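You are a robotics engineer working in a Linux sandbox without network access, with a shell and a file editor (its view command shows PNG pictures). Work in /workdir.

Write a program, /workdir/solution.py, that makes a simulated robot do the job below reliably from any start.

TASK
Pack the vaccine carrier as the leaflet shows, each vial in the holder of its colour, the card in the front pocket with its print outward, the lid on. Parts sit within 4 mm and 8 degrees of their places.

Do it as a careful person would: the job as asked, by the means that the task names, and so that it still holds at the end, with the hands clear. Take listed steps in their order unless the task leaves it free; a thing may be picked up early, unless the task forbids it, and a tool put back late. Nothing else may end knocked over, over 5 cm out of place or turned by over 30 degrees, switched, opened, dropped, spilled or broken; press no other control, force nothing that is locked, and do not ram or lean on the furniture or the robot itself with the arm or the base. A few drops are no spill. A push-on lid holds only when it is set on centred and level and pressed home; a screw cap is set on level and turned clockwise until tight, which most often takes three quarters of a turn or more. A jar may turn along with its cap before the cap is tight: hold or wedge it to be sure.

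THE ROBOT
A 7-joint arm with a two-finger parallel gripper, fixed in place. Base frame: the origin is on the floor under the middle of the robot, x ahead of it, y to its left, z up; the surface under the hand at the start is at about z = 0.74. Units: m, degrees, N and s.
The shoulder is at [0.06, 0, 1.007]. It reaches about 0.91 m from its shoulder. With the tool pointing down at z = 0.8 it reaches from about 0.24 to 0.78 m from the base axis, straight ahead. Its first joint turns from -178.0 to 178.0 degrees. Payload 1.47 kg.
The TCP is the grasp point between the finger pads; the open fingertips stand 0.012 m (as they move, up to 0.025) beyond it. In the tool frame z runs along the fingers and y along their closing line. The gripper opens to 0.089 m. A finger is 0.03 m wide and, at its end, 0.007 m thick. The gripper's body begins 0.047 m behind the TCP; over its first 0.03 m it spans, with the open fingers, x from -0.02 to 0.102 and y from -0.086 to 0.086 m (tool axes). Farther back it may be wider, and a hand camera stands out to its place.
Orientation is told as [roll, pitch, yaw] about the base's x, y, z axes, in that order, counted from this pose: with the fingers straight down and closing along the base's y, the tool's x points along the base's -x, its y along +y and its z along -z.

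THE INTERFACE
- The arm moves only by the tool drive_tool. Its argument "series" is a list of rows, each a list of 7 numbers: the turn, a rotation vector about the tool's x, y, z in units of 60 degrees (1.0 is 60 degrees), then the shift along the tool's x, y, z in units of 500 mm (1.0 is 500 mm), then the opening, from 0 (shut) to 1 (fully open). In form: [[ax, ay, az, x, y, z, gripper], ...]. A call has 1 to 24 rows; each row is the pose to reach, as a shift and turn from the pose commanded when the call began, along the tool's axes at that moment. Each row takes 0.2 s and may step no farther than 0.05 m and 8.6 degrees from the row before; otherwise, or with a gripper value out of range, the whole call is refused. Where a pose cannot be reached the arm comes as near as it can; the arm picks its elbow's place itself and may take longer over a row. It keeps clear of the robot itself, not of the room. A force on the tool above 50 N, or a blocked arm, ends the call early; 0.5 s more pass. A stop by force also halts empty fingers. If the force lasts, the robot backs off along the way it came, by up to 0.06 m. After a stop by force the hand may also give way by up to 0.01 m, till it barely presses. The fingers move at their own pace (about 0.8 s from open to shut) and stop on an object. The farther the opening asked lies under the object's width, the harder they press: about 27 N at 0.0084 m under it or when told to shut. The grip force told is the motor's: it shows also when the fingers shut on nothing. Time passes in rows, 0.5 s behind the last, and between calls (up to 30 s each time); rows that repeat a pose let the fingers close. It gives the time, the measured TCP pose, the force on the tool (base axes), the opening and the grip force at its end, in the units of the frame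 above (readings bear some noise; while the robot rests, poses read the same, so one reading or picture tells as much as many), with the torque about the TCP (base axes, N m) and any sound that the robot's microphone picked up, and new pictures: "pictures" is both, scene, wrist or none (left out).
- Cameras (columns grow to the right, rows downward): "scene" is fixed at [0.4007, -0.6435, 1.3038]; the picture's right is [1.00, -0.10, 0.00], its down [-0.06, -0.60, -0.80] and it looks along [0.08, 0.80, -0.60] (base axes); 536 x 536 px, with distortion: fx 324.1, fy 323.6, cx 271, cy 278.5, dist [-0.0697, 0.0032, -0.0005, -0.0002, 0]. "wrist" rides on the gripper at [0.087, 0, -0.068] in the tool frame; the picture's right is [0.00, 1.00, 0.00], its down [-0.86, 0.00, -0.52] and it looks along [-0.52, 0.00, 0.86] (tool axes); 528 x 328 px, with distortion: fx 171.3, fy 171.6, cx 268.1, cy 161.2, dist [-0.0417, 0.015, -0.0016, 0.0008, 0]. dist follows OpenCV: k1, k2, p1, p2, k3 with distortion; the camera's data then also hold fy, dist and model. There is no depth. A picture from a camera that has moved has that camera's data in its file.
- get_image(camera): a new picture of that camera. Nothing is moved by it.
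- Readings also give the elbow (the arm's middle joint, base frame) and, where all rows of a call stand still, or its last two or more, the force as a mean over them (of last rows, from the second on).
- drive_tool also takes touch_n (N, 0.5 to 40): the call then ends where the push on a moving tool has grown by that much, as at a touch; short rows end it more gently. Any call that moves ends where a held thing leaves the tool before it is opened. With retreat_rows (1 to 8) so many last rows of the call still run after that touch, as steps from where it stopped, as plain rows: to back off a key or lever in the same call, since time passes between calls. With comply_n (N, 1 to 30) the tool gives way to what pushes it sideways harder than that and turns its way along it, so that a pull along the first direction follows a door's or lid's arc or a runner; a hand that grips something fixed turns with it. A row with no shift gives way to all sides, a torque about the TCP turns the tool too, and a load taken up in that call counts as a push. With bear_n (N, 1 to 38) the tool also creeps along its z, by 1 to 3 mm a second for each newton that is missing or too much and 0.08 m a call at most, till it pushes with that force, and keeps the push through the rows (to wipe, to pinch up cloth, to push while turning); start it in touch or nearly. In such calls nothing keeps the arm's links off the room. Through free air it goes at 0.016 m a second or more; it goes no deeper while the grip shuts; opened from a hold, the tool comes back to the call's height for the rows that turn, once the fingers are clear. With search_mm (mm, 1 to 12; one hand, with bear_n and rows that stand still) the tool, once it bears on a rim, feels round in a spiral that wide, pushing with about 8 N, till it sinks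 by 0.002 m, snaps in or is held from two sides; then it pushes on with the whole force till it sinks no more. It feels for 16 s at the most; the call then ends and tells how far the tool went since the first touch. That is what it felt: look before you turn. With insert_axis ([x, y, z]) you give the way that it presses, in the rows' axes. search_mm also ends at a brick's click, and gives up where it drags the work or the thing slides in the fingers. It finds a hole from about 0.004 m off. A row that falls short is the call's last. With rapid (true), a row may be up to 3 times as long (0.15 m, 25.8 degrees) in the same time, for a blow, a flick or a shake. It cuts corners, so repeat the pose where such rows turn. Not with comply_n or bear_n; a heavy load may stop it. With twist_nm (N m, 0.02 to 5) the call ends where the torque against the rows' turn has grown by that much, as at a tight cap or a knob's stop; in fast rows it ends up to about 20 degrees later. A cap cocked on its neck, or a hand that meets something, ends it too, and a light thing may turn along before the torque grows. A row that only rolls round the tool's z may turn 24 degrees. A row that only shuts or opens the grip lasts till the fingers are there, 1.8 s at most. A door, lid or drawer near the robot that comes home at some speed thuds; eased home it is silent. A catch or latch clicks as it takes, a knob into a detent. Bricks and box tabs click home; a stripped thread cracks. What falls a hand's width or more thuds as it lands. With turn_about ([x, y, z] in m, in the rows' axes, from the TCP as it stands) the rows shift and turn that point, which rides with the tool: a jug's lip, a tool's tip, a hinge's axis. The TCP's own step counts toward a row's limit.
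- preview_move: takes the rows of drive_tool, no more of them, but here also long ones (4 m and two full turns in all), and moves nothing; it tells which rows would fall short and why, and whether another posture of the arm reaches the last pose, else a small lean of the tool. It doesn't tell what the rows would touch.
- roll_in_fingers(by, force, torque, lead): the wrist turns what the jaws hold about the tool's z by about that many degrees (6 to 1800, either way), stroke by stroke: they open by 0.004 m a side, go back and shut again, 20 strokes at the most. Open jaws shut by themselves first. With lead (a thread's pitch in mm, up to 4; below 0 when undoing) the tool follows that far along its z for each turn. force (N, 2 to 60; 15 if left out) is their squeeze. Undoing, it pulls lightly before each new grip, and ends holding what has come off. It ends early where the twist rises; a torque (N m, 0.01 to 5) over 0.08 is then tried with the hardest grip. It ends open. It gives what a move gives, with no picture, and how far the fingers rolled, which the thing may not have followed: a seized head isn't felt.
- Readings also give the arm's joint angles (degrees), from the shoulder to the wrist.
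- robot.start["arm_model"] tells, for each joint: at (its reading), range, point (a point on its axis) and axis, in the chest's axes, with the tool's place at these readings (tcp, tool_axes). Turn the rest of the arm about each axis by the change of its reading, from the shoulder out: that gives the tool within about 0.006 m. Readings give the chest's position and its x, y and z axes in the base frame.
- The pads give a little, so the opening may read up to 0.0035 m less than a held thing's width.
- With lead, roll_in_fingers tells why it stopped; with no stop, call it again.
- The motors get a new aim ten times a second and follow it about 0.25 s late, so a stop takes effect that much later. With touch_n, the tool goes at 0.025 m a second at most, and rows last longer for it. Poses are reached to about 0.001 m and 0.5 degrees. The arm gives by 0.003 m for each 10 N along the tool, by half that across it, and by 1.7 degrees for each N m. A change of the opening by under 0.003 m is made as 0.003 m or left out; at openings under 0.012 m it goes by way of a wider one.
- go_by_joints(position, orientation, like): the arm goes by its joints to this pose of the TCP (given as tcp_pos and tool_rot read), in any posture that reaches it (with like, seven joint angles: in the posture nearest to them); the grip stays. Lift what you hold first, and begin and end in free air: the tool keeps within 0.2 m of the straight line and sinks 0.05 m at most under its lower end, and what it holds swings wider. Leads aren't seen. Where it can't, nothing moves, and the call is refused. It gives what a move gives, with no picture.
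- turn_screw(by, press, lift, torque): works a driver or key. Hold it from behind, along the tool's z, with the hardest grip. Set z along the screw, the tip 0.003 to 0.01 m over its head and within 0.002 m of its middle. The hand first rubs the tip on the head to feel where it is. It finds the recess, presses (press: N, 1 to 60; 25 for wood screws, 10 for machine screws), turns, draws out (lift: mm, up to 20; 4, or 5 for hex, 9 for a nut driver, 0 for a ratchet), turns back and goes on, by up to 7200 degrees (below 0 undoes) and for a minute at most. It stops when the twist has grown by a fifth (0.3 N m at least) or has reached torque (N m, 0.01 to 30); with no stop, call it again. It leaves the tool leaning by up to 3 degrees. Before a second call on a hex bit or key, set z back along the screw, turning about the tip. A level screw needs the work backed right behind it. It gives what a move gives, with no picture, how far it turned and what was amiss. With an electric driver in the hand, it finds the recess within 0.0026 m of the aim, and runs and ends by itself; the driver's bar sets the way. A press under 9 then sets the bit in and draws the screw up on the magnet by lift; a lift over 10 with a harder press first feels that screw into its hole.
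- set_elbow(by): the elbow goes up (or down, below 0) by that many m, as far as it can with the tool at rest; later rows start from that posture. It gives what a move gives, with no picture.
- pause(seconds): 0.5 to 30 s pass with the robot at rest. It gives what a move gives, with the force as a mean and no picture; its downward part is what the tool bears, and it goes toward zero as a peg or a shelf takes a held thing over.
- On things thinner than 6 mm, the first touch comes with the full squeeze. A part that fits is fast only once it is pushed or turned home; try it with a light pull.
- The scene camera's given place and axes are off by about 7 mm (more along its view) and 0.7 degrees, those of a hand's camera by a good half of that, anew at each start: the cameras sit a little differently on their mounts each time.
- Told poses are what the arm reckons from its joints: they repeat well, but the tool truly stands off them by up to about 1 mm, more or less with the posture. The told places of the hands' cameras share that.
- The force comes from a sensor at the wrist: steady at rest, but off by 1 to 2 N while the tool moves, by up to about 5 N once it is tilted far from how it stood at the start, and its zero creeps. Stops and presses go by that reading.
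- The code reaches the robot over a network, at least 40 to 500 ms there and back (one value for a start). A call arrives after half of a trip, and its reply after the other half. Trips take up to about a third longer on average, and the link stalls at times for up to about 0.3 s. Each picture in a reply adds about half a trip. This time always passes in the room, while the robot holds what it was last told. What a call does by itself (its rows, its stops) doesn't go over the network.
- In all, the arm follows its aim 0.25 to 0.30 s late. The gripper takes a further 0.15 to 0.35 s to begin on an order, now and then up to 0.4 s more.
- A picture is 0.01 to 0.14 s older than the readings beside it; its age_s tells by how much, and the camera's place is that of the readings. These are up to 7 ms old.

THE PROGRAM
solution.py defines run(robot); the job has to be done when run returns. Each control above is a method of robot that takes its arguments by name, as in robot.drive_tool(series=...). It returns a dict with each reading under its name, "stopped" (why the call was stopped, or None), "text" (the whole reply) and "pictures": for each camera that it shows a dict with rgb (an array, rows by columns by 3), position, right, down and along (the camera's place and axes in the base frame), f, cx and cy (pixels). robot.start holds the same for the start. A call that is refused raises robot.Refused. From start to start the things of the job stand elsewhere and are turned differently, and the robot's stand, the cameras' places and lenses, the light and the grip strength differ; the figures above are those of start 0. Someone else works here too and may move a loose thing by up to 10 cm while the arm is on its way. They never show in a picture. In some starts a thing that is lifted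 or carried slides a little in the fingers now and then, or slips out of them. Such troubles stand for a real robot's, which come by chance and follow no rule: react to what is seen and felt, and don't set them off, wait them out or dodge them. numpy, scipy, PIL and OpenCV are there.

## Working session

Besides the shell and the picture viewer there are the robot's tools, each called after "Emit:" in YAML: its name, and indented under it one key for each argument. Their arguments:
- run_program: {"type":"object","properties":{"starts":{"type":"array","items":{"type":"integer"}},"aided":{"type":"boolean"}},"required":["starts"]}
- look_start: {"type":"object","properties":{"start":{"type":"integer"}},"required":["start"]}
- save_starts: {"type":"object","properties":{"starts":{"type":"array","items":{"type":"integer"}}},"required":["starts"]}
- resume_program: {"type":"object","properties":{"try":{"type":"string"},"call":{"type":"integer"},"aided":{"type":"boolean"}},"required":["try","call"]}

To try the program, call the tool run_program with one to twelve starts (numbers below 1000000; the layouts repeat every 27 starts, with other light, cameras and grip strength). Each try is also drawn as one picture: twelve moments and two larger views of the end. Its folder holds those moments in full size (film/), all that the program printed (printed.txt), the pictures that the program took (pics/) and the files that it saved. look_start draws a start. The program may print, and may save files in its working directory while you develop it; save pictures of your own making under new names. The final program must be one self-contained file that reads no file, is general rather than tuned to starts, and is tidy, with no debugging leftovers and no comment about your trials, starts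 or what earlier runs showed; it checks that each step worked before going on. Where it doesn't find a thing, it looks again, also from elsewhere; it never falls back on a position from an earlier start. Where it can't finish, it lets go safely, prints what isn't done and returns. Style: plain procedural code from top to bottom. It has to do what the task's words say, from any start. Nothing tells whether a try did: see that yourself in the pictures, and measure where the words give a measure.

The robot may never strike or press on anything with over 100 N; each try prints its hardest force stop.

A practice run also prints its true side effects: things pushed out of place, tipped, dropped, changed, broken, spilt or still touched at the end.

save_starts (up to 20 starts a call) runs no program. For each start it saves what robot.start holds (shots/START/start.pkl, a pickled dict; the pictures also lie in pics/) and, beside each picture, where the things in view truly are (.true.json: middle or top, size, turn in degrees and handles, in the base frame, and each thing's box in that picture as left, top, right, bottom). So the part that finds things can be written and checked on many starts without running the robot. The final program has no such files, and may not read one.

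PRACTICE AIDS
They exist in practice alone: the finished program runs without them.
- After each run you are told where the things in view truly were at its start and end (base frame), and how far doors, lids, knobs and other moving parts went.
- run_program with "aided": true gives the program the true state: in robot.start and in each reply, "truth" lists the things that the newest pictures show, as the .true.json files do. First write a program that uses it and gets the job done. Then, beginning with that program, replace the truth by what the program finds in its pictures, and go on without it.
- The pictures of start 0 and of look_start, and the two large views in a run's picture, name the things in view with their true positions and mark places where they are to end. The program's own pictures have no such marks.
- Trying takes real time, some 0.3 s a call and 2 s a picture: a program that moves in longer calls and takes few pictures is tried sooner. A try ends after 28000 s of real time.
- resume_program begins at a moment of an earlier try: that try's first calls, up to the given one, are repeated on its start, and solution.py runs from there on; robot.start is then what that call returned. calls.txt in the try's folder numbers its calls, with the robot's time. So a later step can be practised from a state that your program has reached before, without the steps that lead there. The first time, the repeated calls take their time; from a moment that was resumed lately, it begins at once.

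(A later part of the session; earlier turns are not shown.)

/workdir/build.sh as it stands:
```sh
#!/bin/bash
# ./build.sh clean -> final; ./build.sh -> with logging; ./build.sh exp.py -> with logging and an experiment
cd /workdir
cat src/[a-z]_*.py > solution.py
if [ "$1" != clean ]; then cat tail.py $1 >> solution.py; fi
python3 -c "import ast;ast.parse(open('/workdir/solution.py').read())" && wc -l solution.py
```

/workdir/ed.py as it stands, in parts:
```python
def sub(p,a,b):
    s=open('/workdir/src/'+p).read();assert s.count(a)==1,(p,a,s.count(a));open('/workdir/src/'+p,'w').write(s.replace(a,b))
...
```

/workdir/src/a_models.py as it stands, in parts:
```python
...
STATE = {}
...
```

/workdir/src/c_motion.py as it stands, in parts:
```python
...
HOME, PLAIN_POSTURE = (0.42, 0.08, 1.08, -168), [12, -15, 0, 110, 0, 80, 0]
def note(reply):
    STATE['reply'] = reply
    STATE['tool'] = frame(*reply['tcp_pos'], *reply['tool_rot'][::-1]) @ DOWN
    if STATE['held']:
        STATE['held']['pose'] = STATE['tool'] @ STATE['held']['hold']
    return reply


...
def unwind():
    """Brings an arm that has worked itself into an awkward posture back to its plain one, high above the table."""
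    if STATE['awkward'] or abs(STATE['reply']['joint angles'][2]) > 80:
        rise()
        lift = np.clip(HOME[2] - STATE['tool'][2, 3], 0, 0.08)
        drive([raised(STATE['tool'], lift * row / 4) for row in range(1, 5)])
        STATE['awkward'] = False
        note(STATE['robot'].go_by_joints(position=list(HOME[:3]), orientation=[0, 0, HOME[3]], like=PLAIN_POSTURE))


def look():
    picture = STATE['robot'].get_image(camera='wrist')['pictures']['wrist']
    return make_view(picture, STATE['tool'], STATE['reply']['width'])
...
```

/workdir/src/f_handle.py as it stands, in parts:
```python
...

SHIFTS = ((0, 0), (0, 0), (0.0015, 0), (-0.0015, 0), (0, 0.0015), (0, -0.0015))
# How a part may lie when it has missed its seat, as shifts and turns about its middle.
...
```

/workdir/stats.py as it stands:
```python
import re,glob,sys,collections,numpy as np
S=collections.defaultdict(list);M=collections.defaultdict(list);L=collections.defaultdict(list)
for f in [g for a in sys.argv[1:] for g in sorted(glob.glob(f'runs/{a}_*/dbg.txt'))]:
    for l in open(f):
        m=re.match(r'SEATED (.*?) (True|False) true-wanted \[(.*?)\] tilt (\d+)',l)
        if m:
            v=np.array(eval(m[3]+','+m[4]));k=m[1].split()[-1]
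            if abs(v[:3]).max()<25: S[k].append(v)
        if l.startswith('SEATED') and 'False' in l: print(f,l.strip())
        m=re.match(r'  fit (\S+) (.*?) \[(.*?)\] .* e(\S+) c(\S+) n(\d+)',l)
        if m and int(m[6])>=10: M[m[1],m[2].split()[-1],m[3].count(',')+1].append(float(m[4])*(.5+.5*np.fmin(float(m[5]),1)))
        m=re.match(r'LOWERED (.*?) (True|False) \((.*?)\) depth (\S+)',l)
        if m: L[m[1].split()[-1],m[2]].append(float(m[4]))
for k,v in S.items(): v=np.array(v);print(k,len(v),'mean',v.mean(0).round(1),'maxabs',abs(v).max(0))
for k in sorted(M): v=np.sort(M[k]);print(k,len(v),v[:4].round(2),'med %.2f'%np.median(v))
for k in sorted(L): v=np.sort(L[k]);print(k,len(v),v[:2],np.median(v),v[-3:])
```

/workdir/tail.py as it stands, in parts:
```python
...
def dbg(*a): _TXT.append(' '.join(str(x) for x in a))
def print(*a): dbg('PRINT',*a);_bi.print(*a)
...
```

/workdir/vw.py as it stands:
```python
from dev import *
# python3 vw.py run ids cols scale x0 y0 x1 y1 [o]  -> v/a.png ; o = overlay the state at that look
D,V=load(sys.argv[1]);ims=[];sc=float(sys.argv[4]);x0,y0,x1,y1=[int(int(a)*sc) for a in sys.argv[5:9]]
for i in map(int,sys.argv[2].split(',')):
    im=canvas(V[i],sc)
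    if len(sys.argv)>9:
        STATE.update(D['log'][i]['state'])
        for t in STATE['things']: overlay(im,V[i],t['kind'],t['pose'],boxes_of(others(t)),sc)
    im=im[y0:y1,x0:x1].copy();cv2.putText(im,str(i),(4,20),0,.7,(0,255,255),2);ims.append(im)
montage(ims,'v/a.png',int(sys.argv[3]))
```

```bash
cd /workdir && grep -n -B14 -A8 "no way there" runs/043_start2018/dbg.txt | cut -c1-220; grep -h "LOWERED.*False" runs/0[34]*/dbg.txt | grep -v holder | cut -c1-150 | sort | awk '{print $2,$3}' | uniq -c; grep -c UNWIND runs/04[23]*/dbg.txt
```

```text
390-  drive 447 {'touch_n': 4} t 841.5 stop  err 0.0005 [0.5653, -0.2651, 0.8669] F [0.0, 0.3, -0.4] w 0.0204 
391-PICKED card 0.0015 23.7 [0.1, 0.0, -0.4]
392-LOOK 90 put/line_up call 452 [0.549, 0.159, 1.025, 88.8, 0.3, -1.2] q [-41, 13, 66, 100, -13, 74, 119]
393-  fit track_carrier carrier [90] (0.6783 0.1560 0.7409 y-1.6 t0.0) e1.00 c1.00 n113 d [-0.7, -0.2, -0.0] [0.0, 0.0, -0.1]
394-  drive 455 {'touch_n': 3.5} t 860.4 stop  err 0.0002 [0.5477, 0.1592, 0.9593] F [0.1, 0.0, -0.5] w 0.0015 
395-  drive 456 {'touch_n': 3.5} t 863.6 stop  err 0.0007 [0.5485, 0.1592, 0.9267] F [0.2, 0.1, -0.4] w 0.0015 
396-  drive 457 {'touch_n': 3.5} t 865.9 stop stopped in row 8: the force on the tool changed by as much a err 0.0032 [0.5483, 0.159, 0.9217] F [1.0, 0.4, -0.4] w 0.0015 
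397-LOWERED card True (0, 0) depth 5.2 [1.0, 0.4, -0.4] (-0.1273 -0.0008 0.0582 y0.3 t1.3)
398-LOOK 91 seated/watch call 463 [0.462, 0.114, 0.991, 303.9, 10.2, 0.0] q [-72, 58, 110, 118, -43, 88, -72]
399-  fit track_carrier carrier [91] (0.6792 0.1557 0.7409 y-1.5 t0.0) e1.00 c1.00 n98 d [0.9, -0.3, 0.1] [0.0, 0.0, 0.1]
400-  fit seated card [91] (0.5514 0.1583 0.7948 y-1.7 t0.4) e0.97 c1.00 n36 d [0.7, -0.7, 0.8] [-0.1, 0.4, -0.2]
401-SEATED card True 
402-PLAN lid effort 11.3 [0.764, 0.427, 0.812, 281.2, 28.024, 22.796] [0.674, 0.143, 0.95, 279.674, 28.024, 22.796]
403-UNWIND
404:PRINT Setback: it found no way there; nothing moved.
405-PLAN lid effort 11.3 [0.764, 0.427, 0.812, 281.2, 28.024, 22.796] [0.674, 0.143, 0.95, 279.674, 28.024, 22.796]
406-UNWIND
407-LOOK 92 watch call 467 [0.679, 0.081, 0.995, 269.9, 20.0, 0.0] q [4, 30, -5, 74, 23, 78, -96]
408-  fit track_carrier carrier [92] (0.6787 0.1564 0.7409 y-1.5 t0.0) e1.00 c0.89 n89 d [-0.5, 0.7, -0.0] [0.0, 0.0, -0.0]
409-LOOK 93 pick/watch call 470 [0.732, 0.342, 0.911, 281.3, 28.1, 22.8] q [20, 42, 5, 77, 31, 35, -94]
410-  fit refit lid [93] (0.7697 0.4403 0.7399 y179.9 t0.0) e1.00 c1.00 n79 d [-0.8, -0.9, -1.8] [0.0, 0.0, -0.1]
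411-LOOK 94 pick call 475 [0.754, 0.427, 0.843, 281.0, 27.8, 22.8] q [28, 63, 2, 53, 26, 36, -85]
412-  fit pick lid [94] (0.7695 0.4398 0.7404 y179.8 t0.0) e0.97 c1.00 n70 d [0.2, 0.5, 0.5] [0.0, 0.0, -0.1]
      3 card False
     41 lid False
     11 thermometer False
runs/042_start1016/dbg.txt:1
runs/042_start1019/dbg.txt:2
runs/042_start1022/dbg.txt:1
runs/042_start1024/dbg.txt:2
runs/042_start2001/dbg.txt:1
runs/042_start2002/dbg.txt:1
runs/042_start2003/dbg.txt:1
runs/042_start2004/dbg.txt:2
runs/042_start2005/dbg.txt:1
runs/042_start2006/dbg.txt:2
runs/042_start2007/dbg.txt:1
runs/042_start2008/dbg.txt:2
runs/043_start2009/dbg.txt:1
runs/043_start2010/dbg.txt:1
runs/043_start2011/dbg.txt:1
runs/043_start2012/dbg.txt:1
runs/043_start2013/dbg.txt:1
runs/043_start2014/dbg.txt:1
runs/043_start2015/dbg.txt:1
runs/043_start2016/dbg.txt:2
runs/043_start2017/dbg.txt:2
runs/043_start2018/dbg.txt:3
runs/043_start2019/dbg.txt:1
runs/043_start2020/dbg.txt:1
```

```bash
cd /workdir && grep -n -i -A3 "go_by_joints" runs/043_start2018/calls.txt | cut -c1-400 | head -40; grep -l "no way there" runs/0*/printed.txt
```

```text
2:2 4.7 s go_by_joints
3-3 6.9 s drive_tool
4-4 7.0 s get_image
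5-5 12.8 s drive_tool
--
467:467 885.9 s go_by_joints
468-468 890.3 s drive_tool
469-469 890.4 s get_image
470-470 893.5 s drive_tool
runs/043_start2018/printed.txt
```

```bash
cd /workdir && grep "LOWERED.*False" runs/0[34]*/dbg.txt | grep -v holder | awk '{print $1,$2,$3}' | uniq -c; grep -h "Setback" runs/039*/printed.txt runs/04*/printed.txt | sort | uniq -c | sort -rn; ls runs | cut -c1-3 | uniq -c | tail -14
```

```text
      1 runs/033_start67/dbg.txt:LOWERED card False
      1 runs/033_start69/dbg.txt:LOWERED card False
     30 runs/039_start1019/dbg.txt:LOWERED lid False
      6 runs/039_start1022/dbg.txt:LOWERED thermometer False
      1 runs/040_start1010/dbg.txt:LOWERED lid False
      9 runs/040_start1016/dbg.txt:LOWERED lid False
      5 runs/040_start1019/dbg.txt:LOWERED thermometer False
      1 runs/040_start1024/dbg.txt:LOWERED lid False
      1 runs/042_start2004/dbg.txt:LOWERED card False
     12 Setback: the lid slipped out of the fingers.
     12 Setback: no single grasp takes the green holder from where it stood to its place.
      6 Setback: the lid does not go into its place.
      6 Setback: no green holder is to be seen.
      4 Setback: the pack is not where it was.
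      4 Setback: the orange holder slipped out of the fingers.
      4 Setback: the lid cannot go straight from where it stood to its place.
      3 Setback: the pack slipped out of the fingers.
      3 Setback: the green holder slipped out of the fingers.
      3 Setback: the green holder cannot be reached: the fingers met something.
      2 Setback: the green vial is not where it was.
      2 Setback: the green holder is not where it was.
      2 Setback: the green holder does not go into its place.
      2 Setback: the cover is not where it was.
      2 Setback: row 11 steps farther than a row can; nothing moved.
      1 Setback: the thermometer does not go into its place.
      1 Setback: the orange holder does not go into its place.
      1 Setback: the lid is not where it was.
      1 Setback: the lid is not seen in its place.
      1 Setback: the lid is not between the fingers as it should be.
      1 Setback: the lid is no longer where it was.
      1 Setback: the card slipped out of the fingers.
      1 Setback: it found no way there; nothing moved.
      4 027
      9 028
      2 029
      2 030
      2 031
      2 032
     12 033
      6 037
      3 038
     12 039
      4 040
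      2 041
     12 042
     12 043
```

```bash
cd /workdir && python3 - <<'E'
from ed import *
sub('src/f_handle.py',"SHIFTS = ((0, 0), (0, 0), (0.0015, 0), (-0.0015, 0), (0, 0.0015), (0, -0.0015))",
 "SHIFTS = ((0, 0), (-0.0008, 0), (0.0008, 0), (0, 0.0015), (0, -0.0015), (-0.0016, 0), (0.0016, 0))")
sub('src/c_motion.py',"""        note(STATE['robot'].go_by_joints(position=list(HOME[:3]), orientation=[0, 0, HOME[3]], like=PLAIN_POSTURE))
""","""        try:
            note(STATE['robot'].go_by_joints(position=list(HOME[:3]), orientation=[0, 0, HOME[3]], like=PLAIN_POSTURE))
        except STATE['robot'].Refused:
            print('The arm cannot change its posture from here and keeps it for now.')
""")
E
cat ed.py; ./build.sh; diff -r src src_bak_042
```

```text
def sub(p,a,b):
    s=open('/workdir/src/'+p).read();assert s.count(a)==1,(p,a,s.count(a));open('/workdir/src/'+p,'w').write(s.replace(a,b))
def between(p,a,b,new):
    s=open('/workdir/src/'+p).read();open('/workdir/src/'+p,'w').write(s[:s.index(a)]+new+s[s.index(b):])
1387 solution.pyTraceback (most recent call last):
  File "<stdin>", line 2, in <module>
  File "/workdir/ed.py", line 2, in sub
    s=open('/workdir/src/'+p).read();assert s.count(a)==1,(p,a,s.count(a));open('/workdir/src/'+p,'w').write(s.replace(a,b))
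      ~~~~^^^^^^^^^^^^^^^^^^^
FileNotFoundError: [Errno 2] No such file or directory: '/workdir/src/src/f_handle.py'
```

```bash
cd /workdir && python3 - <<'E'
from ed import *
sub('f_handle.py',"SHIFTS = ((0, 0), (0, 0), (0.0015, 0), (-0.0015, 0), (0, 0.0015), (0, -0.0015))",
 "SHIFTS = ((0, 0), (-0.0008, 0), (0.0008, 0), (0, 0.0015), (0, -0.0015), (-0.0016, 0), (0.0016, 0))")
sub('c_motion.py',"""        note(STATE['robot'].go_by_joints(position=list(HOME[:3]), orientation=[0, 0, HOME[3]], like=PLAIN_POSTURE))
""","""        try:
            note(STATE['robot'].go_by_joints(position=list(HOME[:3]), orientation=[0, 0, HOME[3]], like=PLAIN_POSTURE))
        except STATE['robot'].Refused:
            print('The arm cannot change its posture from here and keeps it for now.')
""")
E
./build.sh; diff -r src src_bak_042
```

```text
1390 solution.py
diff -r src/c_motion.py src_bak_042/c_motion.py
153,156c153
<         try:
<             note(STATE['robot'].go_by_joints(position=list(HOME[:3]), orientation=[0, 0, HOME[3]], like=PLAIN_POSTURE))
<         except STATE['robot'].Refused:
<             print('The arm cannot change its posture from here and keeps it for now.')
---
>         note(STATE['robot'].go_by_joints(position=list(HOME[:3]), orientation=[0, 0, HOME[3]], like=PLAIN_POSTURE))
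diff -r src/f_handle.py src_bak_042/f_handle.py
123c123
< SHIFTS = ((0, 0), (-0.0008, 0), (0.0008, 0), (0, 0.0015), (0, -0.0015), (-0.0016, 0), (0.0016, 0))
---
> SHIFTS = ((0, 0), (0, 0), (0.0015, 0), (-0.0015, 0), (0, 0.0015), (0, -0.0015))
```

Emit:
run_program:
  starts: [2013,2014,2021,2022,2023,2024,2025,2026,2027,2028,2029,2030]
  aided: true

```text
start 2013: the program ran to its end; ended at 911 s after 478 calls; force stops 0; side effects: none; picture: runs/044_start2013/film.png
truly, at the start (base frame, m): vaccine carrier middle [0.595, 0.154, 0.814], turned -87.0 degrees; coolant pack middle [0.472, -0.085, 0.799], turned -90.0 degrees; coolant pack middle [0.534, -0.085, 0.799], turned -90.0 degrees; coolant pack middle [0.596, -0.085, 0.799], turned -90.0 degrees; coolant pack middle [0.658, -0.085, 0.799], turned -90.0 degrees; green vial holder middle [0.487, 0.571, 0.758], turned -91.0 degrees; green-capped vial middle [0.433, 0.624, 0.767], turned -121.0 degrees; green-capped vial middle [0.431, 0.513, 0.767], turned -96.0 degrees; green-capped vial middle [0.431, 0.476, 0.767], turned -71.0 degrees; green-capped vial middle [0.43, 0.402, 0.767], turned -46.0 degrees; orange vial holder middle [0.485, 0.415, 0.758], turned -91.0 degrees; orange-capped vial middle [0.433, 0.587, 0.767], turned -121.0 degrees; orange-capped vial middle [0.432, 0.55, 0.767], turned -96.0 degrees; orange-capped vial middle [0.43, 0.439, 0.767], turned -71.0 degrees; orange-capped vial middle [0.429, 0.365, 0.767], turned -46.0 degrees; carrier thermometer middle [0.513, -0.188, 0.769], turned 159.0 degrees
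truly, at the end (base frame, m): vaccine carrier middle [0.595, 0.154, 0.814], turned -87.0 degrees; record card middle [0.472, 0.148, 0.848], turned -88.0 degrees; carrier lid middle [0.598, 0.154, 0.911], turned -87.0 degrees; coolant tray middle [0.565, -0.165, 0.757], turned -90.0 degrees
The carrier is packed.
END cpu 23 time 911.2 calls 478 pics 93

start 2014: the program ran to its end; ended at 985 s after 485 calls; force stops 0; side effects: none; picture: runs/044_start2014/film.png
truly, at the start (base frame, m): vaccine carrier middle [0.69, 0.153, 0.814], turned -93.0 degrees; coolant pack middle [0.572, -0.085, 0.799], turned -90.0 degrees; coolant pack middle [0.634, -0.085, 0.799], turned -90.0 degrees; coolant pack middle [0.696, -0.085, 0.799], turned -90.0 degrees; coolant pack middle [0.758, -0.085, 0.799], turned -90.0 degrees; green vial holder middle [0.582, 0.538, 0.758], turned -90.0 degrees; green-capped vial middle [0.527, 0.59, 0.767], turned -120.0 degrees; green-capped vial middle [0.527, 0.479, 0.767], turned -95.0 degrees; green-capped vial middle [0.527, 0.442, 0.767], turned -70.0 degrees; green-capped vial middle [0.527, 0.368, 0.767], turned -45.0 degrees; orange vial holder middle [0.582, 0.382, 0.758], turned -90.0 degrees; orange-capped vial middle [0.527, 0.553, 0.767], turned -120.0 degrees; orange-capped vial middle [0.527, 0.516, 0.767], turned -95.0 degrees; orange-capped vial middle [0.527, 0.405, 0.767], turned -70.0 degrees; orange-capped vial middle [0.527, 0.331, 0.767], turned -45.0 degrees; carrier thermometer middle [0.604, -0.248, 0.769], turned 129.0 degrees
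truly, at the end (base frame, m): vaccine carrier middle [0.689, 0.153, 0.814], turned -93.0 degrees; record card middle [0.565, 0.16, 0.848], turned -93.0 degrees; carrier lid middle [0.692, 0.153, 0.911], turned -93.0 degrees
The carrier is packed.
END cpu 22 time 984.5 calls 485 pics 94

start 2021: the program ran to its end; ended at 934 s after 496 calls; force stops 0; side effects: none; picture: runs/044_start2021/film.png
truly, at the start (base frame, m): vaccine carrier middle [0.704, 0.1, 0.814], turned -86.0 degrees; coolant pack middle [0.572, -0.135, 0.799], turned -90.0 degrees; coolant pack middle [0.634, -0.135, 0.799], turned -90.0 degrees; coolant pack middle [0.696, -0.135, 0.799], turned -90.0 degrees; coolant pack middle [0.758, -0.135, 0.799], turned -90.0 degrees; green vial holder middle [0.582, 0.488, 0.758], turned -90.0 degrees; green-capped vial middle [0.527, 0.54, 0.767], turned -120.0 degrees; green-capped vial middle [0.527, 0.429, 0.767], turned -95.0 degrees; green-capped vial middle [0.527, 0.392, 0.767], turned -70.0 degrees; green-capped vial middle [0.527, 0.318, 0.767], turned -45.0 degrees; orange vial holder middle [0.582, 0.332, 0.758], turned -90.0 degrees; orange-capped vial middle [0.527, 0.503, 0.767], turned -120.0 degrees; orange-capped vial middle [0.527, 0.466, 0.767], turned -95.0 degrees; orange-capped vial middle [0.527, 0.355, 0.767], turned -70.0 degrees; orange-capped vial middle [0.527, 0.281, 0.767], turned -45.0 degrees; carrier thermometer middle [0.557, -0.248, 0.769], turned 108.0 degrees
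truly, at the end (base frame, m): vaccine carrier middle [0.704, 0.1, 0.814], turned -86.0 degrees; record card middle [0.581, 0.091, 0.848], turned -86.0 degrees; carrier lid middle [0.707, 0.1, 0.911], turned -86.0 degrees
The carrier is packed.
END cpu 23 time 934.2 calls 496 pics 96

start 2022: the program ran to its end; ended at 1027 s after 493 calls; force stops 0; side effects: none; picture: runs/044_start2022/film.png
truly, at the start (base frame, m): vaccine carrier middle [0.672, 0.045, 0.814], turned -89.0 degrees; coolant pack middle [0.523, -0.186, 0.799], turned -91.0 degrees; coolant pack middle [0.585, -0.187, 0.799], turned -91.0 degrees; coolant pack middle [0.647, -0.188, 0.799], turned -91.0 degrees; coolant pack middle [0.709, -0.189, 0.799], turned -91.0 degrees; green vial holder middle [0.525, 0.447, 0.758], turned -85.0 degrees; green-capped vial middle [0.466, 0.494, 0.767], turned -115.0 degrees; green-capped vial middle [0.476, 0.383, 0.767], turned -90.0 degrees; green-capped vial middle [0.479, 0.346, 0.767], turned -65.0 degrees; green-capped vial middle [0.486, 0.273, 0.767], turned -40.0 degrees; orange vial holder middle [0.539, 0.292, 0.758], turned -85.0 degrees; orange-capped vial middle [0.469, 0.457, 0.767], turned -115.0 degrees; orange-capped vial middle [0.473, 0.42, 0.767], turned -90.0 degrees; orange-capped vial middle [0.483, 0.31, 0.767], turned -65.0 degrees; orange-capped vial middle [0.489, 0.236, 0.767], turned -40.0 degrees; carrier thermometer middle [0.561, -0.306, 0.769], turned -91.0 degrees
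truly, at the end (base frame, m): vaccine carrier middle [0.672, 0.045, 0.814], turned -89.0 degrees; record card middle [0.547, 0.044, 0.848], turned -89.0 degrees; carrier lid middle [0.675, 0.046, 0.911], turned -89.0 degrees
The carrier is packed.
END cpu 23 time 1026.8 calls 493 pics 95

start 2023: the program ran to its end; ended at 976 s after 499 calls; force stops 0; side effects: none; picture: runs/044_start2023/film.png
truly, at the start (base frame, m): vaccine carrier middle [0.612, 0.196, 0.814], turned -86.0 degrees; coolant pack middle [0.472, -0.035, 0.799], turned -90.0 degrees; coolant pack middle [0.534, -0.035, 0.799], turned -90.0 degrees; coolant pack middle [0.596, -0.035, 0.799], turned -90.0 degrees; coolant pack middle [0.658, -0.035, 0.799], turned -90.0 degrees; green vial holder middle [0.48, 0.61, 0.758], turned -88.0 degrees; green-capped vial middle [0.424, 0.661, 0.767], turned -118.0 degrees; green-capped vial middle [0.427, 0.55, 0.767], turned -93.0 degrees; green-capped vial middle [0.428, 0.513, 0.767], turned -68.0 degrees; green-capped vial middle [0.43, 0.439, 0.767], turned -43.0 degrees; orange vial holder middle [0.485, 0.454, 0.758], turned -88.0 degrees; orange-capped vial middle [0.425, 0.624, 0.767], turned -118.0 degrees; orange-capped vial middle [0.426, 0.587, 0.767], turned -93.0 degrees; orange-capped vial middle [0.429, 0.476, 0.767], turned -68.0 degrees; orange-capped vial middle [0.431, 0.402, 0.767], turned -43.0 degrees; carrier thermometer middle [0.491, -0.159, 0.769], turned 165.0 degrees
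truly, at the end (base frame, m): vaccine carrier middle [0.612, 0.196, 0.814], turned -86.0 degrees; record card middle [0.489, 0.185, 0.848], turned -86.0 degrees; carrier lid middle [0.615, 0.195, 0.911], turned -86.0 degrees; coolant tray middle [0.565, -0.115, 0.757], turned -90.0 degrees
The carrier is packed.
END cpu 24 time 976.3 calls 499 pics 95

start 2024: the program ran to its end; ended at 1075 s after 480 calls; force stops 0; side effects: none; picture: runs/044_start2024/film.png
truly, at the start (base frame, m): vaccine carrier middle [0.721, 0.1, 0.814], turned -90.0 degrees; coolant pack middle [0.572, -0.135, 0.799], turned -90.0 degrees; coolant pack middle [0.634, -0.135, 0.799], turned -90.0 degrees; coolant pack middle [0.696, -0.135, 0.799], turned -90.0 degrees; coolant pack middle [0.758, -0.135, 0.799], turned -90.0 degrees; green vial holder middle [0.589, 0.523, 0.758], turned -94.0 degrees; green-capped vial middle [0.538, 0.578, 0.767], turned -124.0 degrees; green-capped vial middle [0.531, 0.467, 0.767], turned -99.0 degrees; green-capped vial middle [0.528, 0.431, 0.767], turned -74.0 degrees; green-capped vial middle [0.523, 0.357, 0.767], turned -49.0 degrees; orange vial holder middle [0.579, 0.367, 0.758], turned -94.0 degrees; orange-capped vial middle [0.535, 0.541, 0.767], turned -124.0 degrees; orange-capped vial middle [0.533, 0.504, 0.767], turned -99.0 degrees; orange-capped vial middle [0.526, 0.394, 0.767], turned -74.0 degrees; orange-capped vial middle [0.521, 0.32, 0.767], turned -49.0 degrees; carrier thermometer middle [0.5, -0.266, 0.765], turned -41.0 degrees
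truly, at the end (base frame, m): vaccine carrier middle [0.721, 0.1, 0.814], turned -90.0 degrees; record card middle [0.596, 0.098, 0.848], turned -89.0 degrees; carrier lid middle [0.724, 0.099, 0.911], turned -90.0 degrees
The carrier is packed.
END cpu 22 time 1074.8 calls 480 pics 93

start 2025: the program ran to its end; ended at 1013 s after 497 calls; force stops 0; side effects: none; picture: runs/044_start2025/film.png
truly, at the start (base frame, m): vaccine carrier middle [0.613, 0.043, 0.814], turned -89.0 degrees; coolant pack middle [0.471, -0.181, 0.799], turned -90.0 degrees; coolant pack middle [0.533, -0.181, 0.799], turned -90.0 degrees; coolant pack middle [0.595, -0.181, 0.799], turned -90.0 degrees; coolant pack middle [0.657, -0.181, 0.799], turned -90.0 degrees; green vial holder middle [0.494, 0.451, 0.758], turned -92.0 degrees; green-capped vial middle [0.441, 0.505, 0.767], turned -122.0 degrees; green-capped vial middle [0.436, 0.395, 0.767], turned -97.0 degrees; green-capped vial middle [0.435, 0.358, 0.767], turned -72.0 degrees; green-capped vial middle [0.432, 0.284, 0.767], turned -47.0 degrees; orange vial holder middle [0.487, 0.295, 0.758], turned -92.0 degrees; orange-capped vial middle [0.439, 0.468, 0.767], turned -122.0 degrees; orange-capped vial middle [0.438, 0.432, 0.767], turned -97.0 degrees; orange-capped vial middle [0.433, 0.321, 0.767], turned -72.0 degrees; orange-capped vial middle [0.43, 0.247, 0.767], turned -47.0 degrees; carrier thermometer middle [0.512, -0.301, 0.769], turned -90.0 degrees
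truly, at the end (base frame, m): vaccine carrier middle [0.613, 0.043, 0.814], turned -89.0 degrees; record card middle [0.488, 0.041, 0.848], turned -89.0 degrees; carrier lid middle [0.616, 0.043, 0.911], turned -90.0 degrees; vial tray middle [0.463, 0.374, 0.746], turned -92.0 degrees
The carrier is packed.
END cpu 24 time 1012.5 calls 497 pics 94

start 2026: the program ran to its end; ended at 912 s after 473 calls; force stops 0; side effects: none; picture: runs/044_start2026/film.png
truly, at the start (base frame, m): vaccine carrier middle [0.565, 0.198, 0.814], turned -91.0 degrees; coolant pack middle [0.472, -0.031, 0.799], turned -91.0 degrees; coolant pack middle [0.534, -0.032, 0.799], turned -91.0 degrees; coolant pack middle [0.596, -0.033, 0.799], turned -91.0 degrees; coolant pack middle [0.658, -0.033, 0.799], turned -91.0 degrees; green vial holder middle [0.484, 0.607, 0.758], turned -87.0 degrees; green-capped vial middle [0.426, 0.656, 0.767], turned -117.0 degrees; green-capped vial middle [0.432, 0.545, 0.767], turned -92.0 degrees; green-capped vial middle [0.434, 0.508, 0.767], turned -67.0 degrees; green-capped vial middle [0.438, 0.434, 0.767], turned -42.0 degrees; orange vial holder middle [0.492, 0.451, 0.758], turned -87.0 degrees; orange-capped vial middle [0.428, 0.619, 0.767], turned -117.0 degrees; orange-capped vial middle [0.43, 0.582, 0.767], turned -92.0 degrees; orange-capped vial middle [0.436, 0.471, 0.767], turned -67.0 degrees; orange-capped vial middle [0.44, 0.397, 0.767], turned -42.0 degrees; carrier thermometer middle [0.516, -0.226, 0.769], turned -117.0 degrees
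truly, at the end (base frame, m): vaccine carrier middle [0.565, 0.198, 0.814], turned -91.0 degrees; record card middle [0.44, 0.199, 0.848], turned -91.0 degrees; carrier lid middle [0.567, 0.197, 0.911], turned -91.0 degrees; coolant tray middle [0.565, -0.112, 0.757], turned -91.0 degrees
The carrier is packed.
END cpu 21 time 912.0 calls 473 pics 92

start 2027: the program ran to its end; ended at 1084 s after 486 calls; force stops 0; side effects: none; picture: runs/044_start2027/film.png
truly, at the start (base frame, m): vaccine carrier middle [0.524, 0.049, 0.814], turned -87.0 degrees; coolant pack middle [0.422, -0.185, 0.799], turned -90.0 degrees; coolant pack middle [0.484, -0.185, 0.799], turned -90.0 degrees; coolant pack middle [0.546, -0.185, 0.799], turned -90.0 degrees; coolant pack middle [0.608, -0.185, 0.799], turned -90.0 degrees; green vial holder middle [0.444, 0.436, 0.758], turned -92.0 degrees; green-capped vial middle [0.39, 0.49, 0.767], turned -122.0 degrees; green-capped vial middle [0.387, 0.379, 0.767], turned -97.0 degrees; green-capped vial middle [0.386, 0.342, 0.767], turned -72.0 degrees; green-capped vial middle [0.384, 0.268, 0.767], turned -47.0 degrees; orange vial holder middle [0.439, 0.281, 0.758], turned -92.0 degrees; orange-capped vial middle [0.389, 0.453, 0.767], turned -122.0 degrees; orange-capped vial middle [0.388, 0.416, 0.767], turned -97.0 degrees; orange-capped vial middle [0.385, 0.305, 0.767], turned -72.0 degrees; orange-capped vial middle [0.383, 0.231, 0.767], turned -47.0 degrees; carrier thermometer middle [0.412, -0.3, 0.769], turned 35.0 degrees
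truly, at the end (base frame, m): vaccine carrier middle [0.525, 0.049, 0.814], turned -87.0 degrees; record card middle [0.402, 0.042, 0.848], turned -87.0 degrees; carrier lid middle [0.528, 0.049, 0.911], turned -87.0 degrees; vial tray middle [0.415, 0.359, 0.746], turned -92.0 degrees
The carrier is packed.
END cpu 23 time 1083.9 calls 486 pics 93

start 2028: the program ran to its end; ended at 1076 s after 506 calls; force stops 0; side effects: none; picture: runs/044_start2028/film.png
truly, at the start (base frame, m): vaccine carrier middle [0.694, 0.093, 0.814], turned -89.0 degrees; coolant pack middle [0.573, -0.142, 0.799], turned -90.0 degrees; coolant pack middle [0.635, -0.141, 0.799], turned -90.0 degrees; coolant pack middle [0.697, -0.141, 0.799], turned -90.0 degrees; coolant pack middle [0.759, -0.14, 0.799], turned -90.0 degrees; green vial holder middle [0.585, 0.483, 0.758], turned -88.0 degrees; green-capped vial middle [0.528, 0.533, 0.767], turned -118.0 degrees; green-capped vial middle [0.532, 0.423, 0.767], turned -93.0 degrees; green-capped vial middle [0.533, 0.386, 0.767], turned -68.0 degrees; green-capped vial middle [0.535, 0.312, 0.767], turned -43.0 degrees; orange vial holder middle [0.59, 0.327, 0.758], turned -88.0 degrees; orange-capped vial middle [0.529, 0.496, 0.767], turned -118.0 degrees; orange-capped vial middle [0.53, 0.46, 0.767], turned -93.0 degrees; orange-capped vial middle [0.534, 0.349, 0.767], turned -68.0 degrees; orange-capped vial middle [0.536, 0.275, 0.767], turned -43.0 degrees; carrier thermometer middle [0.508, -0.319, 0.765], turned -86.0 degrees
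truly, at the end (base frame, m): vaccine carrier middle [0.693, 0.093, 0.814], turned -89.0 degrees; record card middle [0.569, 0.091, 0.848], turned -89.0 degrees; carrier lid middle [0.696, 0.093, 0.911], turned -89.0 degrees
Setback: the card slipped out of the fingers.
The carrier is packed.
END cpu 24 time 1075.6 calls 506 pics 100

start 2029: the program ran to its end; ended at 1059 s after 499 calls; force stops 0; side effects: none; picture: runs/044_start2029/film.png
truly, at the start (base frame, m): vaccine carrier middle [0.572, 0.148, 0.814], turned -88.0 degrees; coolant pack middle [0.422, -0.085, 0.799], turned -90.0 degrees; coolant pack middle [0.484, -0.085, 0.799], turned -90.0 degrees; coolant pack middle [0.546, -0.085, 0.799], turned -90.0 degrees; coolant pack middle [0.608, -0.085, 0.799], turned -90.0 degrees; green vial holder middle [0.432, 0.538, 0.758], turned -90.0 degrees; green-capped vial middle [0.377, 0.479, 0.767], turned -95.0 degrees; green-capped vial middle [0.377, 0.442, 0.767], turned -70.0 degrees; green-capped vial middle [0.377, 0.368, 0.767], turned -45.0 degrees; orange vial holder middle [0.432, 0.382, 0.758], turned -90.0 degrees; orange-capped vial middle [0.377, 0.553, 0.767], turned -120.0 degrees; orange-capped vial middle [0.377, 0.516, 0.767], turned -95.0 degrees; orange-capped vial middle [0.377, 0.405, 0.767], turned -70.0 degrees; orange-capped vial middle [0.377, 0.331, 0.767], turned -45.0 degrees; carrier thermometer middle [0.463, -0.205, 0.769], turned -90.0 degrees; foam cover middle [0.57, -0.245, 0.76], turned -90.0 degrees
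truly, at the end (base frame, m): vaccine carrier middle [0.571, 0.148, 0.814], turned -88.0 degrees; record card middle [0.447, 0.144, 0.848], turned -88.0 degrees; carrier lid middle [0.574, 0.148, 0.911], turned -88.0 degrees; coolant tray middle [0.515, -0.165, 0.757], turned -90.0 degrees
Setback: the card slipped out of the fingers.
The carrier is packed.
END cpu 24 time 1059.3 calls 499 pics 99

start 2030: the program ran to its end; ended at 1020 s after 479 calls; force stops 0; side effects: none; picture: runs/044_start2030/film.png
truly, at the start (base frame, m): vaccine carrier middle [0.655, 0.05, 0.814], turned -90.0 degrees; coolant pack middle [0.522, -0.185, 0.799], turned -90.0 degrees; coolant pack middle [0.584, -0.185, 0.799], turned -90.0 degrees; coolant pack middle [0.646, -0.185, 0.799], turned -90.0 degrees; coolant pack middle [0.708, -0.185, 0.799], turned -90.0 degrees; green vial holder middle [0.541, 0.457, 0.758], turned -94.0 degrees; green-capped vial middle [0.49, 0.513, 0.767], turned -124.0 degrees; green-capped vial middle [0.482, 0.403, 0.767], turned -99.0 degrees; green-capped vial middle [0.48, 0.366, 0.767], turned -74.0 degrees; green-capped vial middle [0.474, 0.292, 0.767], turned -49.0 degrees; orange vial holder middle [0.53, 0.302, 0.758], turned -94.0 degrees; orange-capped vial middle [0.487, 0.476, 0.767], turned -124.0 degrees; orange-capped vial middle [0.485, 0.439, 0.767], turned -99.0 degrees; orange-capped vial middle [0.477, 0.329, 0.767], turned -74.0 degrees; orange-capped vial middle [0.472, 0.255, 0.767], turned -49.0 degrees; carrier thermometer middle [0.448, -0.068, 0.765], turned -85.0 degrees
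truly, at the end (base frame, m): vaccine carrier middle [0.656, 0.05, 0.814], turned -90.0 degrees; record card middle [0.531, 0.051, 0.848], turned -90.0 degrees; carrier lid middle [0.659, 0.05, 0.911], turned -90.0 degrees
The carrier is packed.
END cpu 21 time 1020.2 calls 479 pics 92
```

```bash
cd /workdir && cp -r src src_bak_044 && python3 stats.py 044 2>&1 | grep -v "^('[a-z_]*', '[a-z]*', [0-9])"; grep "LOWERED.*False" runs/044*/dbg.txt | cut -c1-160; grep -n -B6 -A16 "card slipped" runs/044_start2028/dbg.txt | cut -c1-200
```

```text
holder 24 mean [0.  0.1 1.1 0. ] maxabs [2.9 2.  2.3 0. ]
vial 96 mean [ 0.  -0.3  0.2  0. ] maxabs [2.4 3.1 1.4 0. ]
thermometer 12 mean [ 0.3 -0.3  0.9  0. ] maxabs [1.9 2.  1.7 0. ]
pack 48 mean [ 0.2 -0.3 -0.1  0. ] maxabs [1.8 2.4 1.1 0. ]
cover 5 mean [0.1 0.2 0.7 0. ] maxabs [1.1 0.8 1.1 0. ]
card 2 mean [ 1.7 -0.2 -0.   1. ] maxabs [1.7 1.1 0.2 2. ]
lid 4 mean [-0.2  0.9 -0.1  0. ] maxabs [1.1 1.8 0.2 0. ]
('card', 'True') 12 [1.6 2. ] 2.85 [5.2 6.5 7.5]
('cover', 'True') 12 [14.6 14.6] 15.15 [15.6 15.6 15.7]
('holder', 'False') 2 [10.4 11.4] 10.9 [10.4 11.4]
('holder', 'True') 24 [0.7 1.1] 1.7 [2.1 2.8 3.3]
('lid', 'True') 12 [-1.2 -0.7] -0.5 [-0.4 -0.3 -0.1]
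('pack', 'True') 48 [-1.8 -1.2] -0.3 [2.2 4.2 5.9]
('thermometer', 'True') 12 [-0.7 -0.6] 0.44999999999999996 [0.8 1.3 3.4]
('vial', 'True') 96 [-1.8 -1.8] 0.0 [1.9 2.  2.3]
runs/044_start2023/dbg.txt:LOWERED orange holder False (0, 0) depth 11.4 [-0.4, -0.2, 0.4] (0.0366 0.0002 0.0554 y0.1 t3.0)
runs/044_start2025/dbg.txt:LOWERED orange holder False (0, 0) depth 10.4 [0.3, -0.1, -0.1] (0.0365 0.0000 0.0544 y-180.0 t3.4)
378-  fit refit card [84] (0.5683 -0.3207 0.7437 y0.8 t0.0) e0.86 c1.00 n44 d [1.1, -0.2, 0.6] [0.0, 0.0, 0.9]
379-LOOK 85 pick call 428 [0.518, -0.321, 0.901, 90.9, 0.0, 0.1] q [-42, 21, 9, 101, -4, 58, 56]
380-  fit pick card [85] (0.5681 -0.3214 0.7448 y0.6 t0.0) e0.80 c1.00 n44 d [-0.2, -0.7, 1.1] [0.0, 0.0, -0.3]
381-  fit refit card [84, 85] (0.5684 -0.3207 0.7437 y0.6 t0.0) e0.84 c1.00 n88 d [0.1, 0.0, 0.0] [0.0, 0.0, -0.2]
382-  drive 430 {'touch_n': 4} t 911.1 stop  err 0.0007 [0.5681, -0.3213, 0.8663] F [0.2, 0.3, -0.7] w 0.0202 
383-  drive 432 {} t 914.9 stop stopped in row 5: the held thing left the tool; the commande err 0.1204 [0.5675, -0.321, 0.9148] F [0.2, 0.3, -0.8] w 0.0 
384:PRINT Setback: the card slipped out of the fingers.
385-LOOK 86 next_part/survey/views_from/watch call 435 [0.5, -0.278, 0.946, 147.5, 20.1, 0.2] q [-43, -1, 11, 129, 0, 32, 0]
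386-LOOK 87 next_part/survey/views_from/watch call 437 [0.464, -0.273, 0.958, 70.6, 9.7, 0.1] q [-40, 3, 11, 116, -12, 60, 85]
387-LOOK 88 next_part/survey/views_from/watch call 440 [0.534, -0.358, 0.958, 227.7, 10.0, -0.3] q [-57, 26, 21, 87, 1, 69, -86]
388-  search card [86, 87, 88] (0.5702 -0.3211 0.7444 y0.1 t0.0) e0.50 c1.00 n122
389-PLAN card effort 2.3 [0.57, -0.321, 0.867, 90.147, 0.0, 0.0] [0.566, 0.092, 0.916, 90.709, 0.0, -1.0]
390-LOOK 89 pick/watch call 443 [0.469, -0.292, 1.0, 90.5, 0.0, -0.3] q [-42, 5, 6, 106, 0, 69, 54]
391-  fit refit card [89] (0.5696 -0.3207 0.7459 y0.5 t0.0) e0.80 c1.00 n44 d [-0.6, 0.4, 1.4] [0.0, 0.0, 0.3]
392-LOOK 90 pick call 447 [0.519, -0.321, 0.903, 90.5, 0.0, -0.2] q [-44, 21, 10, 101, -4, 58, 57]
393-  fit pick card [90] (0.5696 -0.3216 0.7471 y0.7 t0.0) e0.80 c1.00 n44 d [-0.1, -0.9, 1.2] [0.0, 0.0, 0.3]
394-  fit refit card [89, 90] (0.5702 -0.3205 0.7454 y0.9 t0.0) e0.77 c1.00 n88 d [0.6, 0.2, -0.5] [0.0, 0.0, 0.4]
395-  drive 449 {'touch_n': 4} t 952.4 stop  err 0.0007 [0.5699, -0.3205, 0.8672] F [0.3, 0.6, -0.7] w 0.0202 
396-PICKED card 0.0014 22.8 [0.4, 0.4, -0.7]
397-LOOK 91 put/line_up call 454 [0.566, 0.092, 1.024, 90.2, 0.1, -1.0] q [-13, 7, 25, 100, -3, 73, 103]
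398-  fit track_carrier carrier [91] (0.6963 0.0940 0.7400 y0.7 t0.0) e0.97 c1.00 n116 d [-0.4, -0.0, -0.1] [0.0, 0.0, -0.0]
399-  drive 457 {'touch_n': 3.5} t 973.0 stop  err 0.0009 [0.566, 0.0929, 0.9573] F [0.6, 0.5, -0.6] w 0.0014 
400-  drive 458 {'touch_n': 3.5} t 976.4 stop  err 0.0007 [0.566, 0.0924, 0.9257] F [1.6, 0.3, 0.2] w 0.0014 
```

View /workdir/runs/044_start2028/film.png

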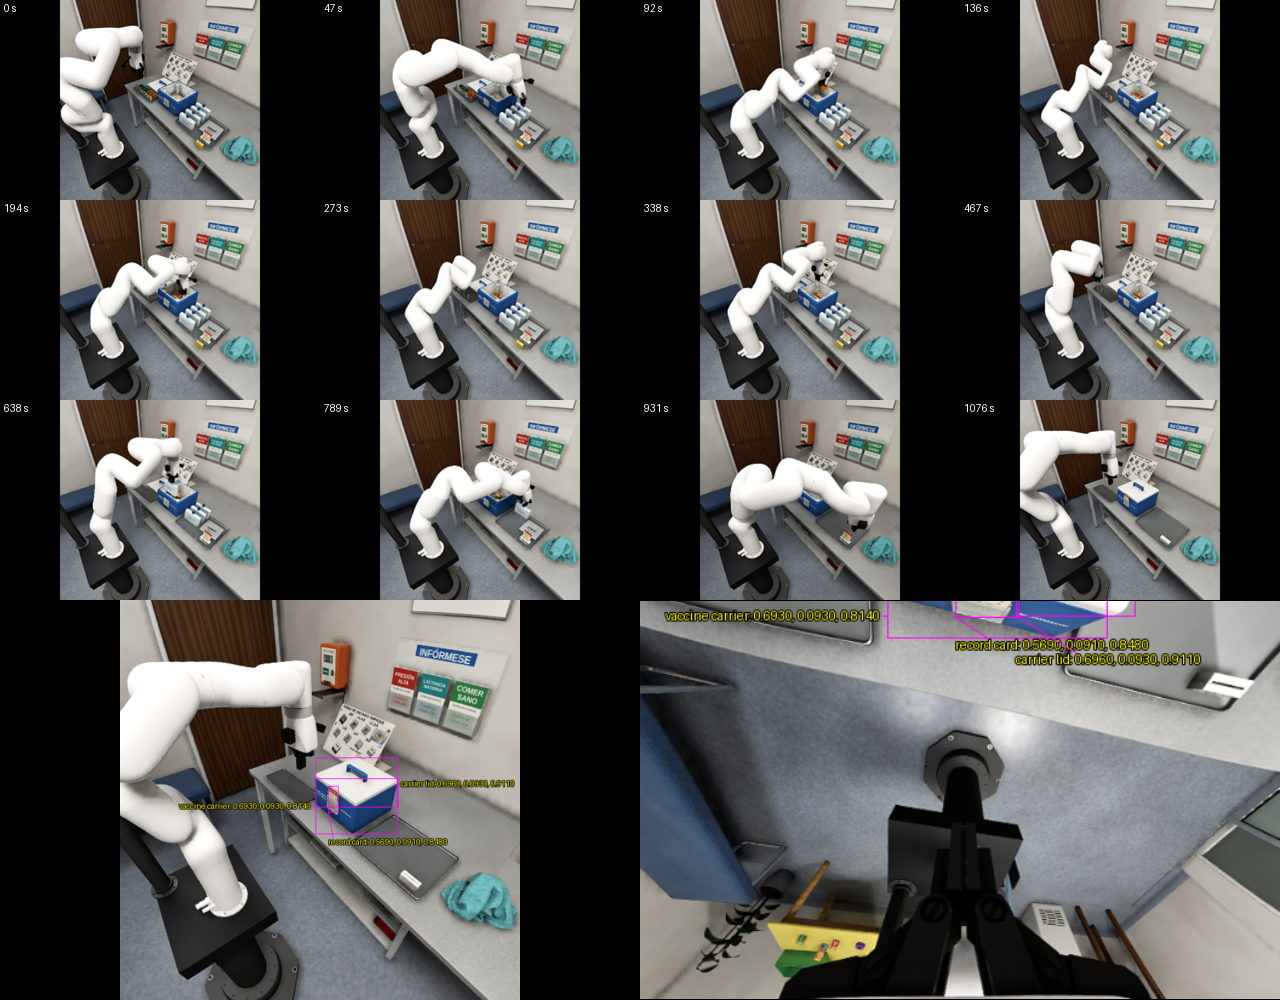

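```bash
cd /workdir && cat > t40.py <<'E'
import glob,re,numpy as np,collections
M=collections.defaultdict(list)
for f in sorted(glob.glob('runs/04[2-9]*/dbg.txt')):
    for l in open(f):
        m=re.match(r'  search (.*?) \[(.*?)\] (.*)',l)
        if m:
            for e,c,n in re.findall(r'e(\S+) c(\S+) n(\d+)',m[3]):
                M[m[1].split()[-1]].append((float(e)*(.5+.5*float(c)),f[5:18],m[2]))
for k,v in M.items():
    v.sort();print(k,len(v),'med %.2f'%v[len(v)//2][0],[(round(a,2),b,c) for a,b,c in v[:5]])
E
python3 t40.py; python3 vw.py 044_start2028 86,87,88,89 2 1.5 0 0 528 328 o
```

```text
carrier 36 med 0.99 [(0.75, '042_start1022', '0'), (0.84, '042_start2007', '0'), (0.87, '044_start2028', '0'), (0.88, '042_start2006', '0'), (0.88, '043_start2009', '0')]
pack 147 med 0.84 [(0.59, '042_start1019', '7, 6'), (0.64, '043_start2016', '74, 75, 76'), (0.66, '043_start2016', '7, 6'), (0.67, '043_start2016', '7, 6'), (0.68, '043_start2019', '7, 6')]
thermometer 36 med 0.87 [(0.62, '042_start2003', '7, 6'), (0.63, '043_start2016', '7, 6'), (0.7, '044_start2023', '7, 6'), (0.7, '043_start2017', '7, 6'), (0.71, '044_start2028', '7, 6')]
card 38 med 0.92 [(0.5, '044_start2028', '86, 87, 88'), (0.68, '044_start2029', '86, 87, 88'), (0.72, '043_start2016', '7, 6'), (0.82, '044_start2027', '7, 6'), (0.83, '044_start2029', '7, 6')]
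cover 37 med 0.93 [(0.73, '042_start1019', '7, 6'), (0.81, '043_start2019', '7, 6'), (0.81, '044_start2023', '7, 6'), (0.83, '042_start2002', '7, 6'), (0.84, '042_start2008', '7, 6')]
lid 37 med 0.99 [(0.78, '043_start2016', '9, 8'), (0.82, '042_start1019', '9, 8'), (0.9, '043_start2019', '9, 8'), (0.91, '044_start2023', '9, 8'), (0.92, '044_start2029', '9, 8')]
holder 79 med 0.96 [(0.76, '043_start2016', '9, 8'), (0.79, '043_start2016', '9, 8'), (0.84, '042_start1019', '9, 8'), (0.86, '042_start1019', '9, 8'), (0.87, '042_start2007', '9, 8')]
vial 288 med 0.84 [(0.59, '044_start2022', '9, 8'), (0.59, '043_start2016', '9, 8'), (0.6, '044_start2022', '9, 8'), (0.61, '043_start2016', '9, 8'), (0.61, '043_start2016', '9, 8')]
```

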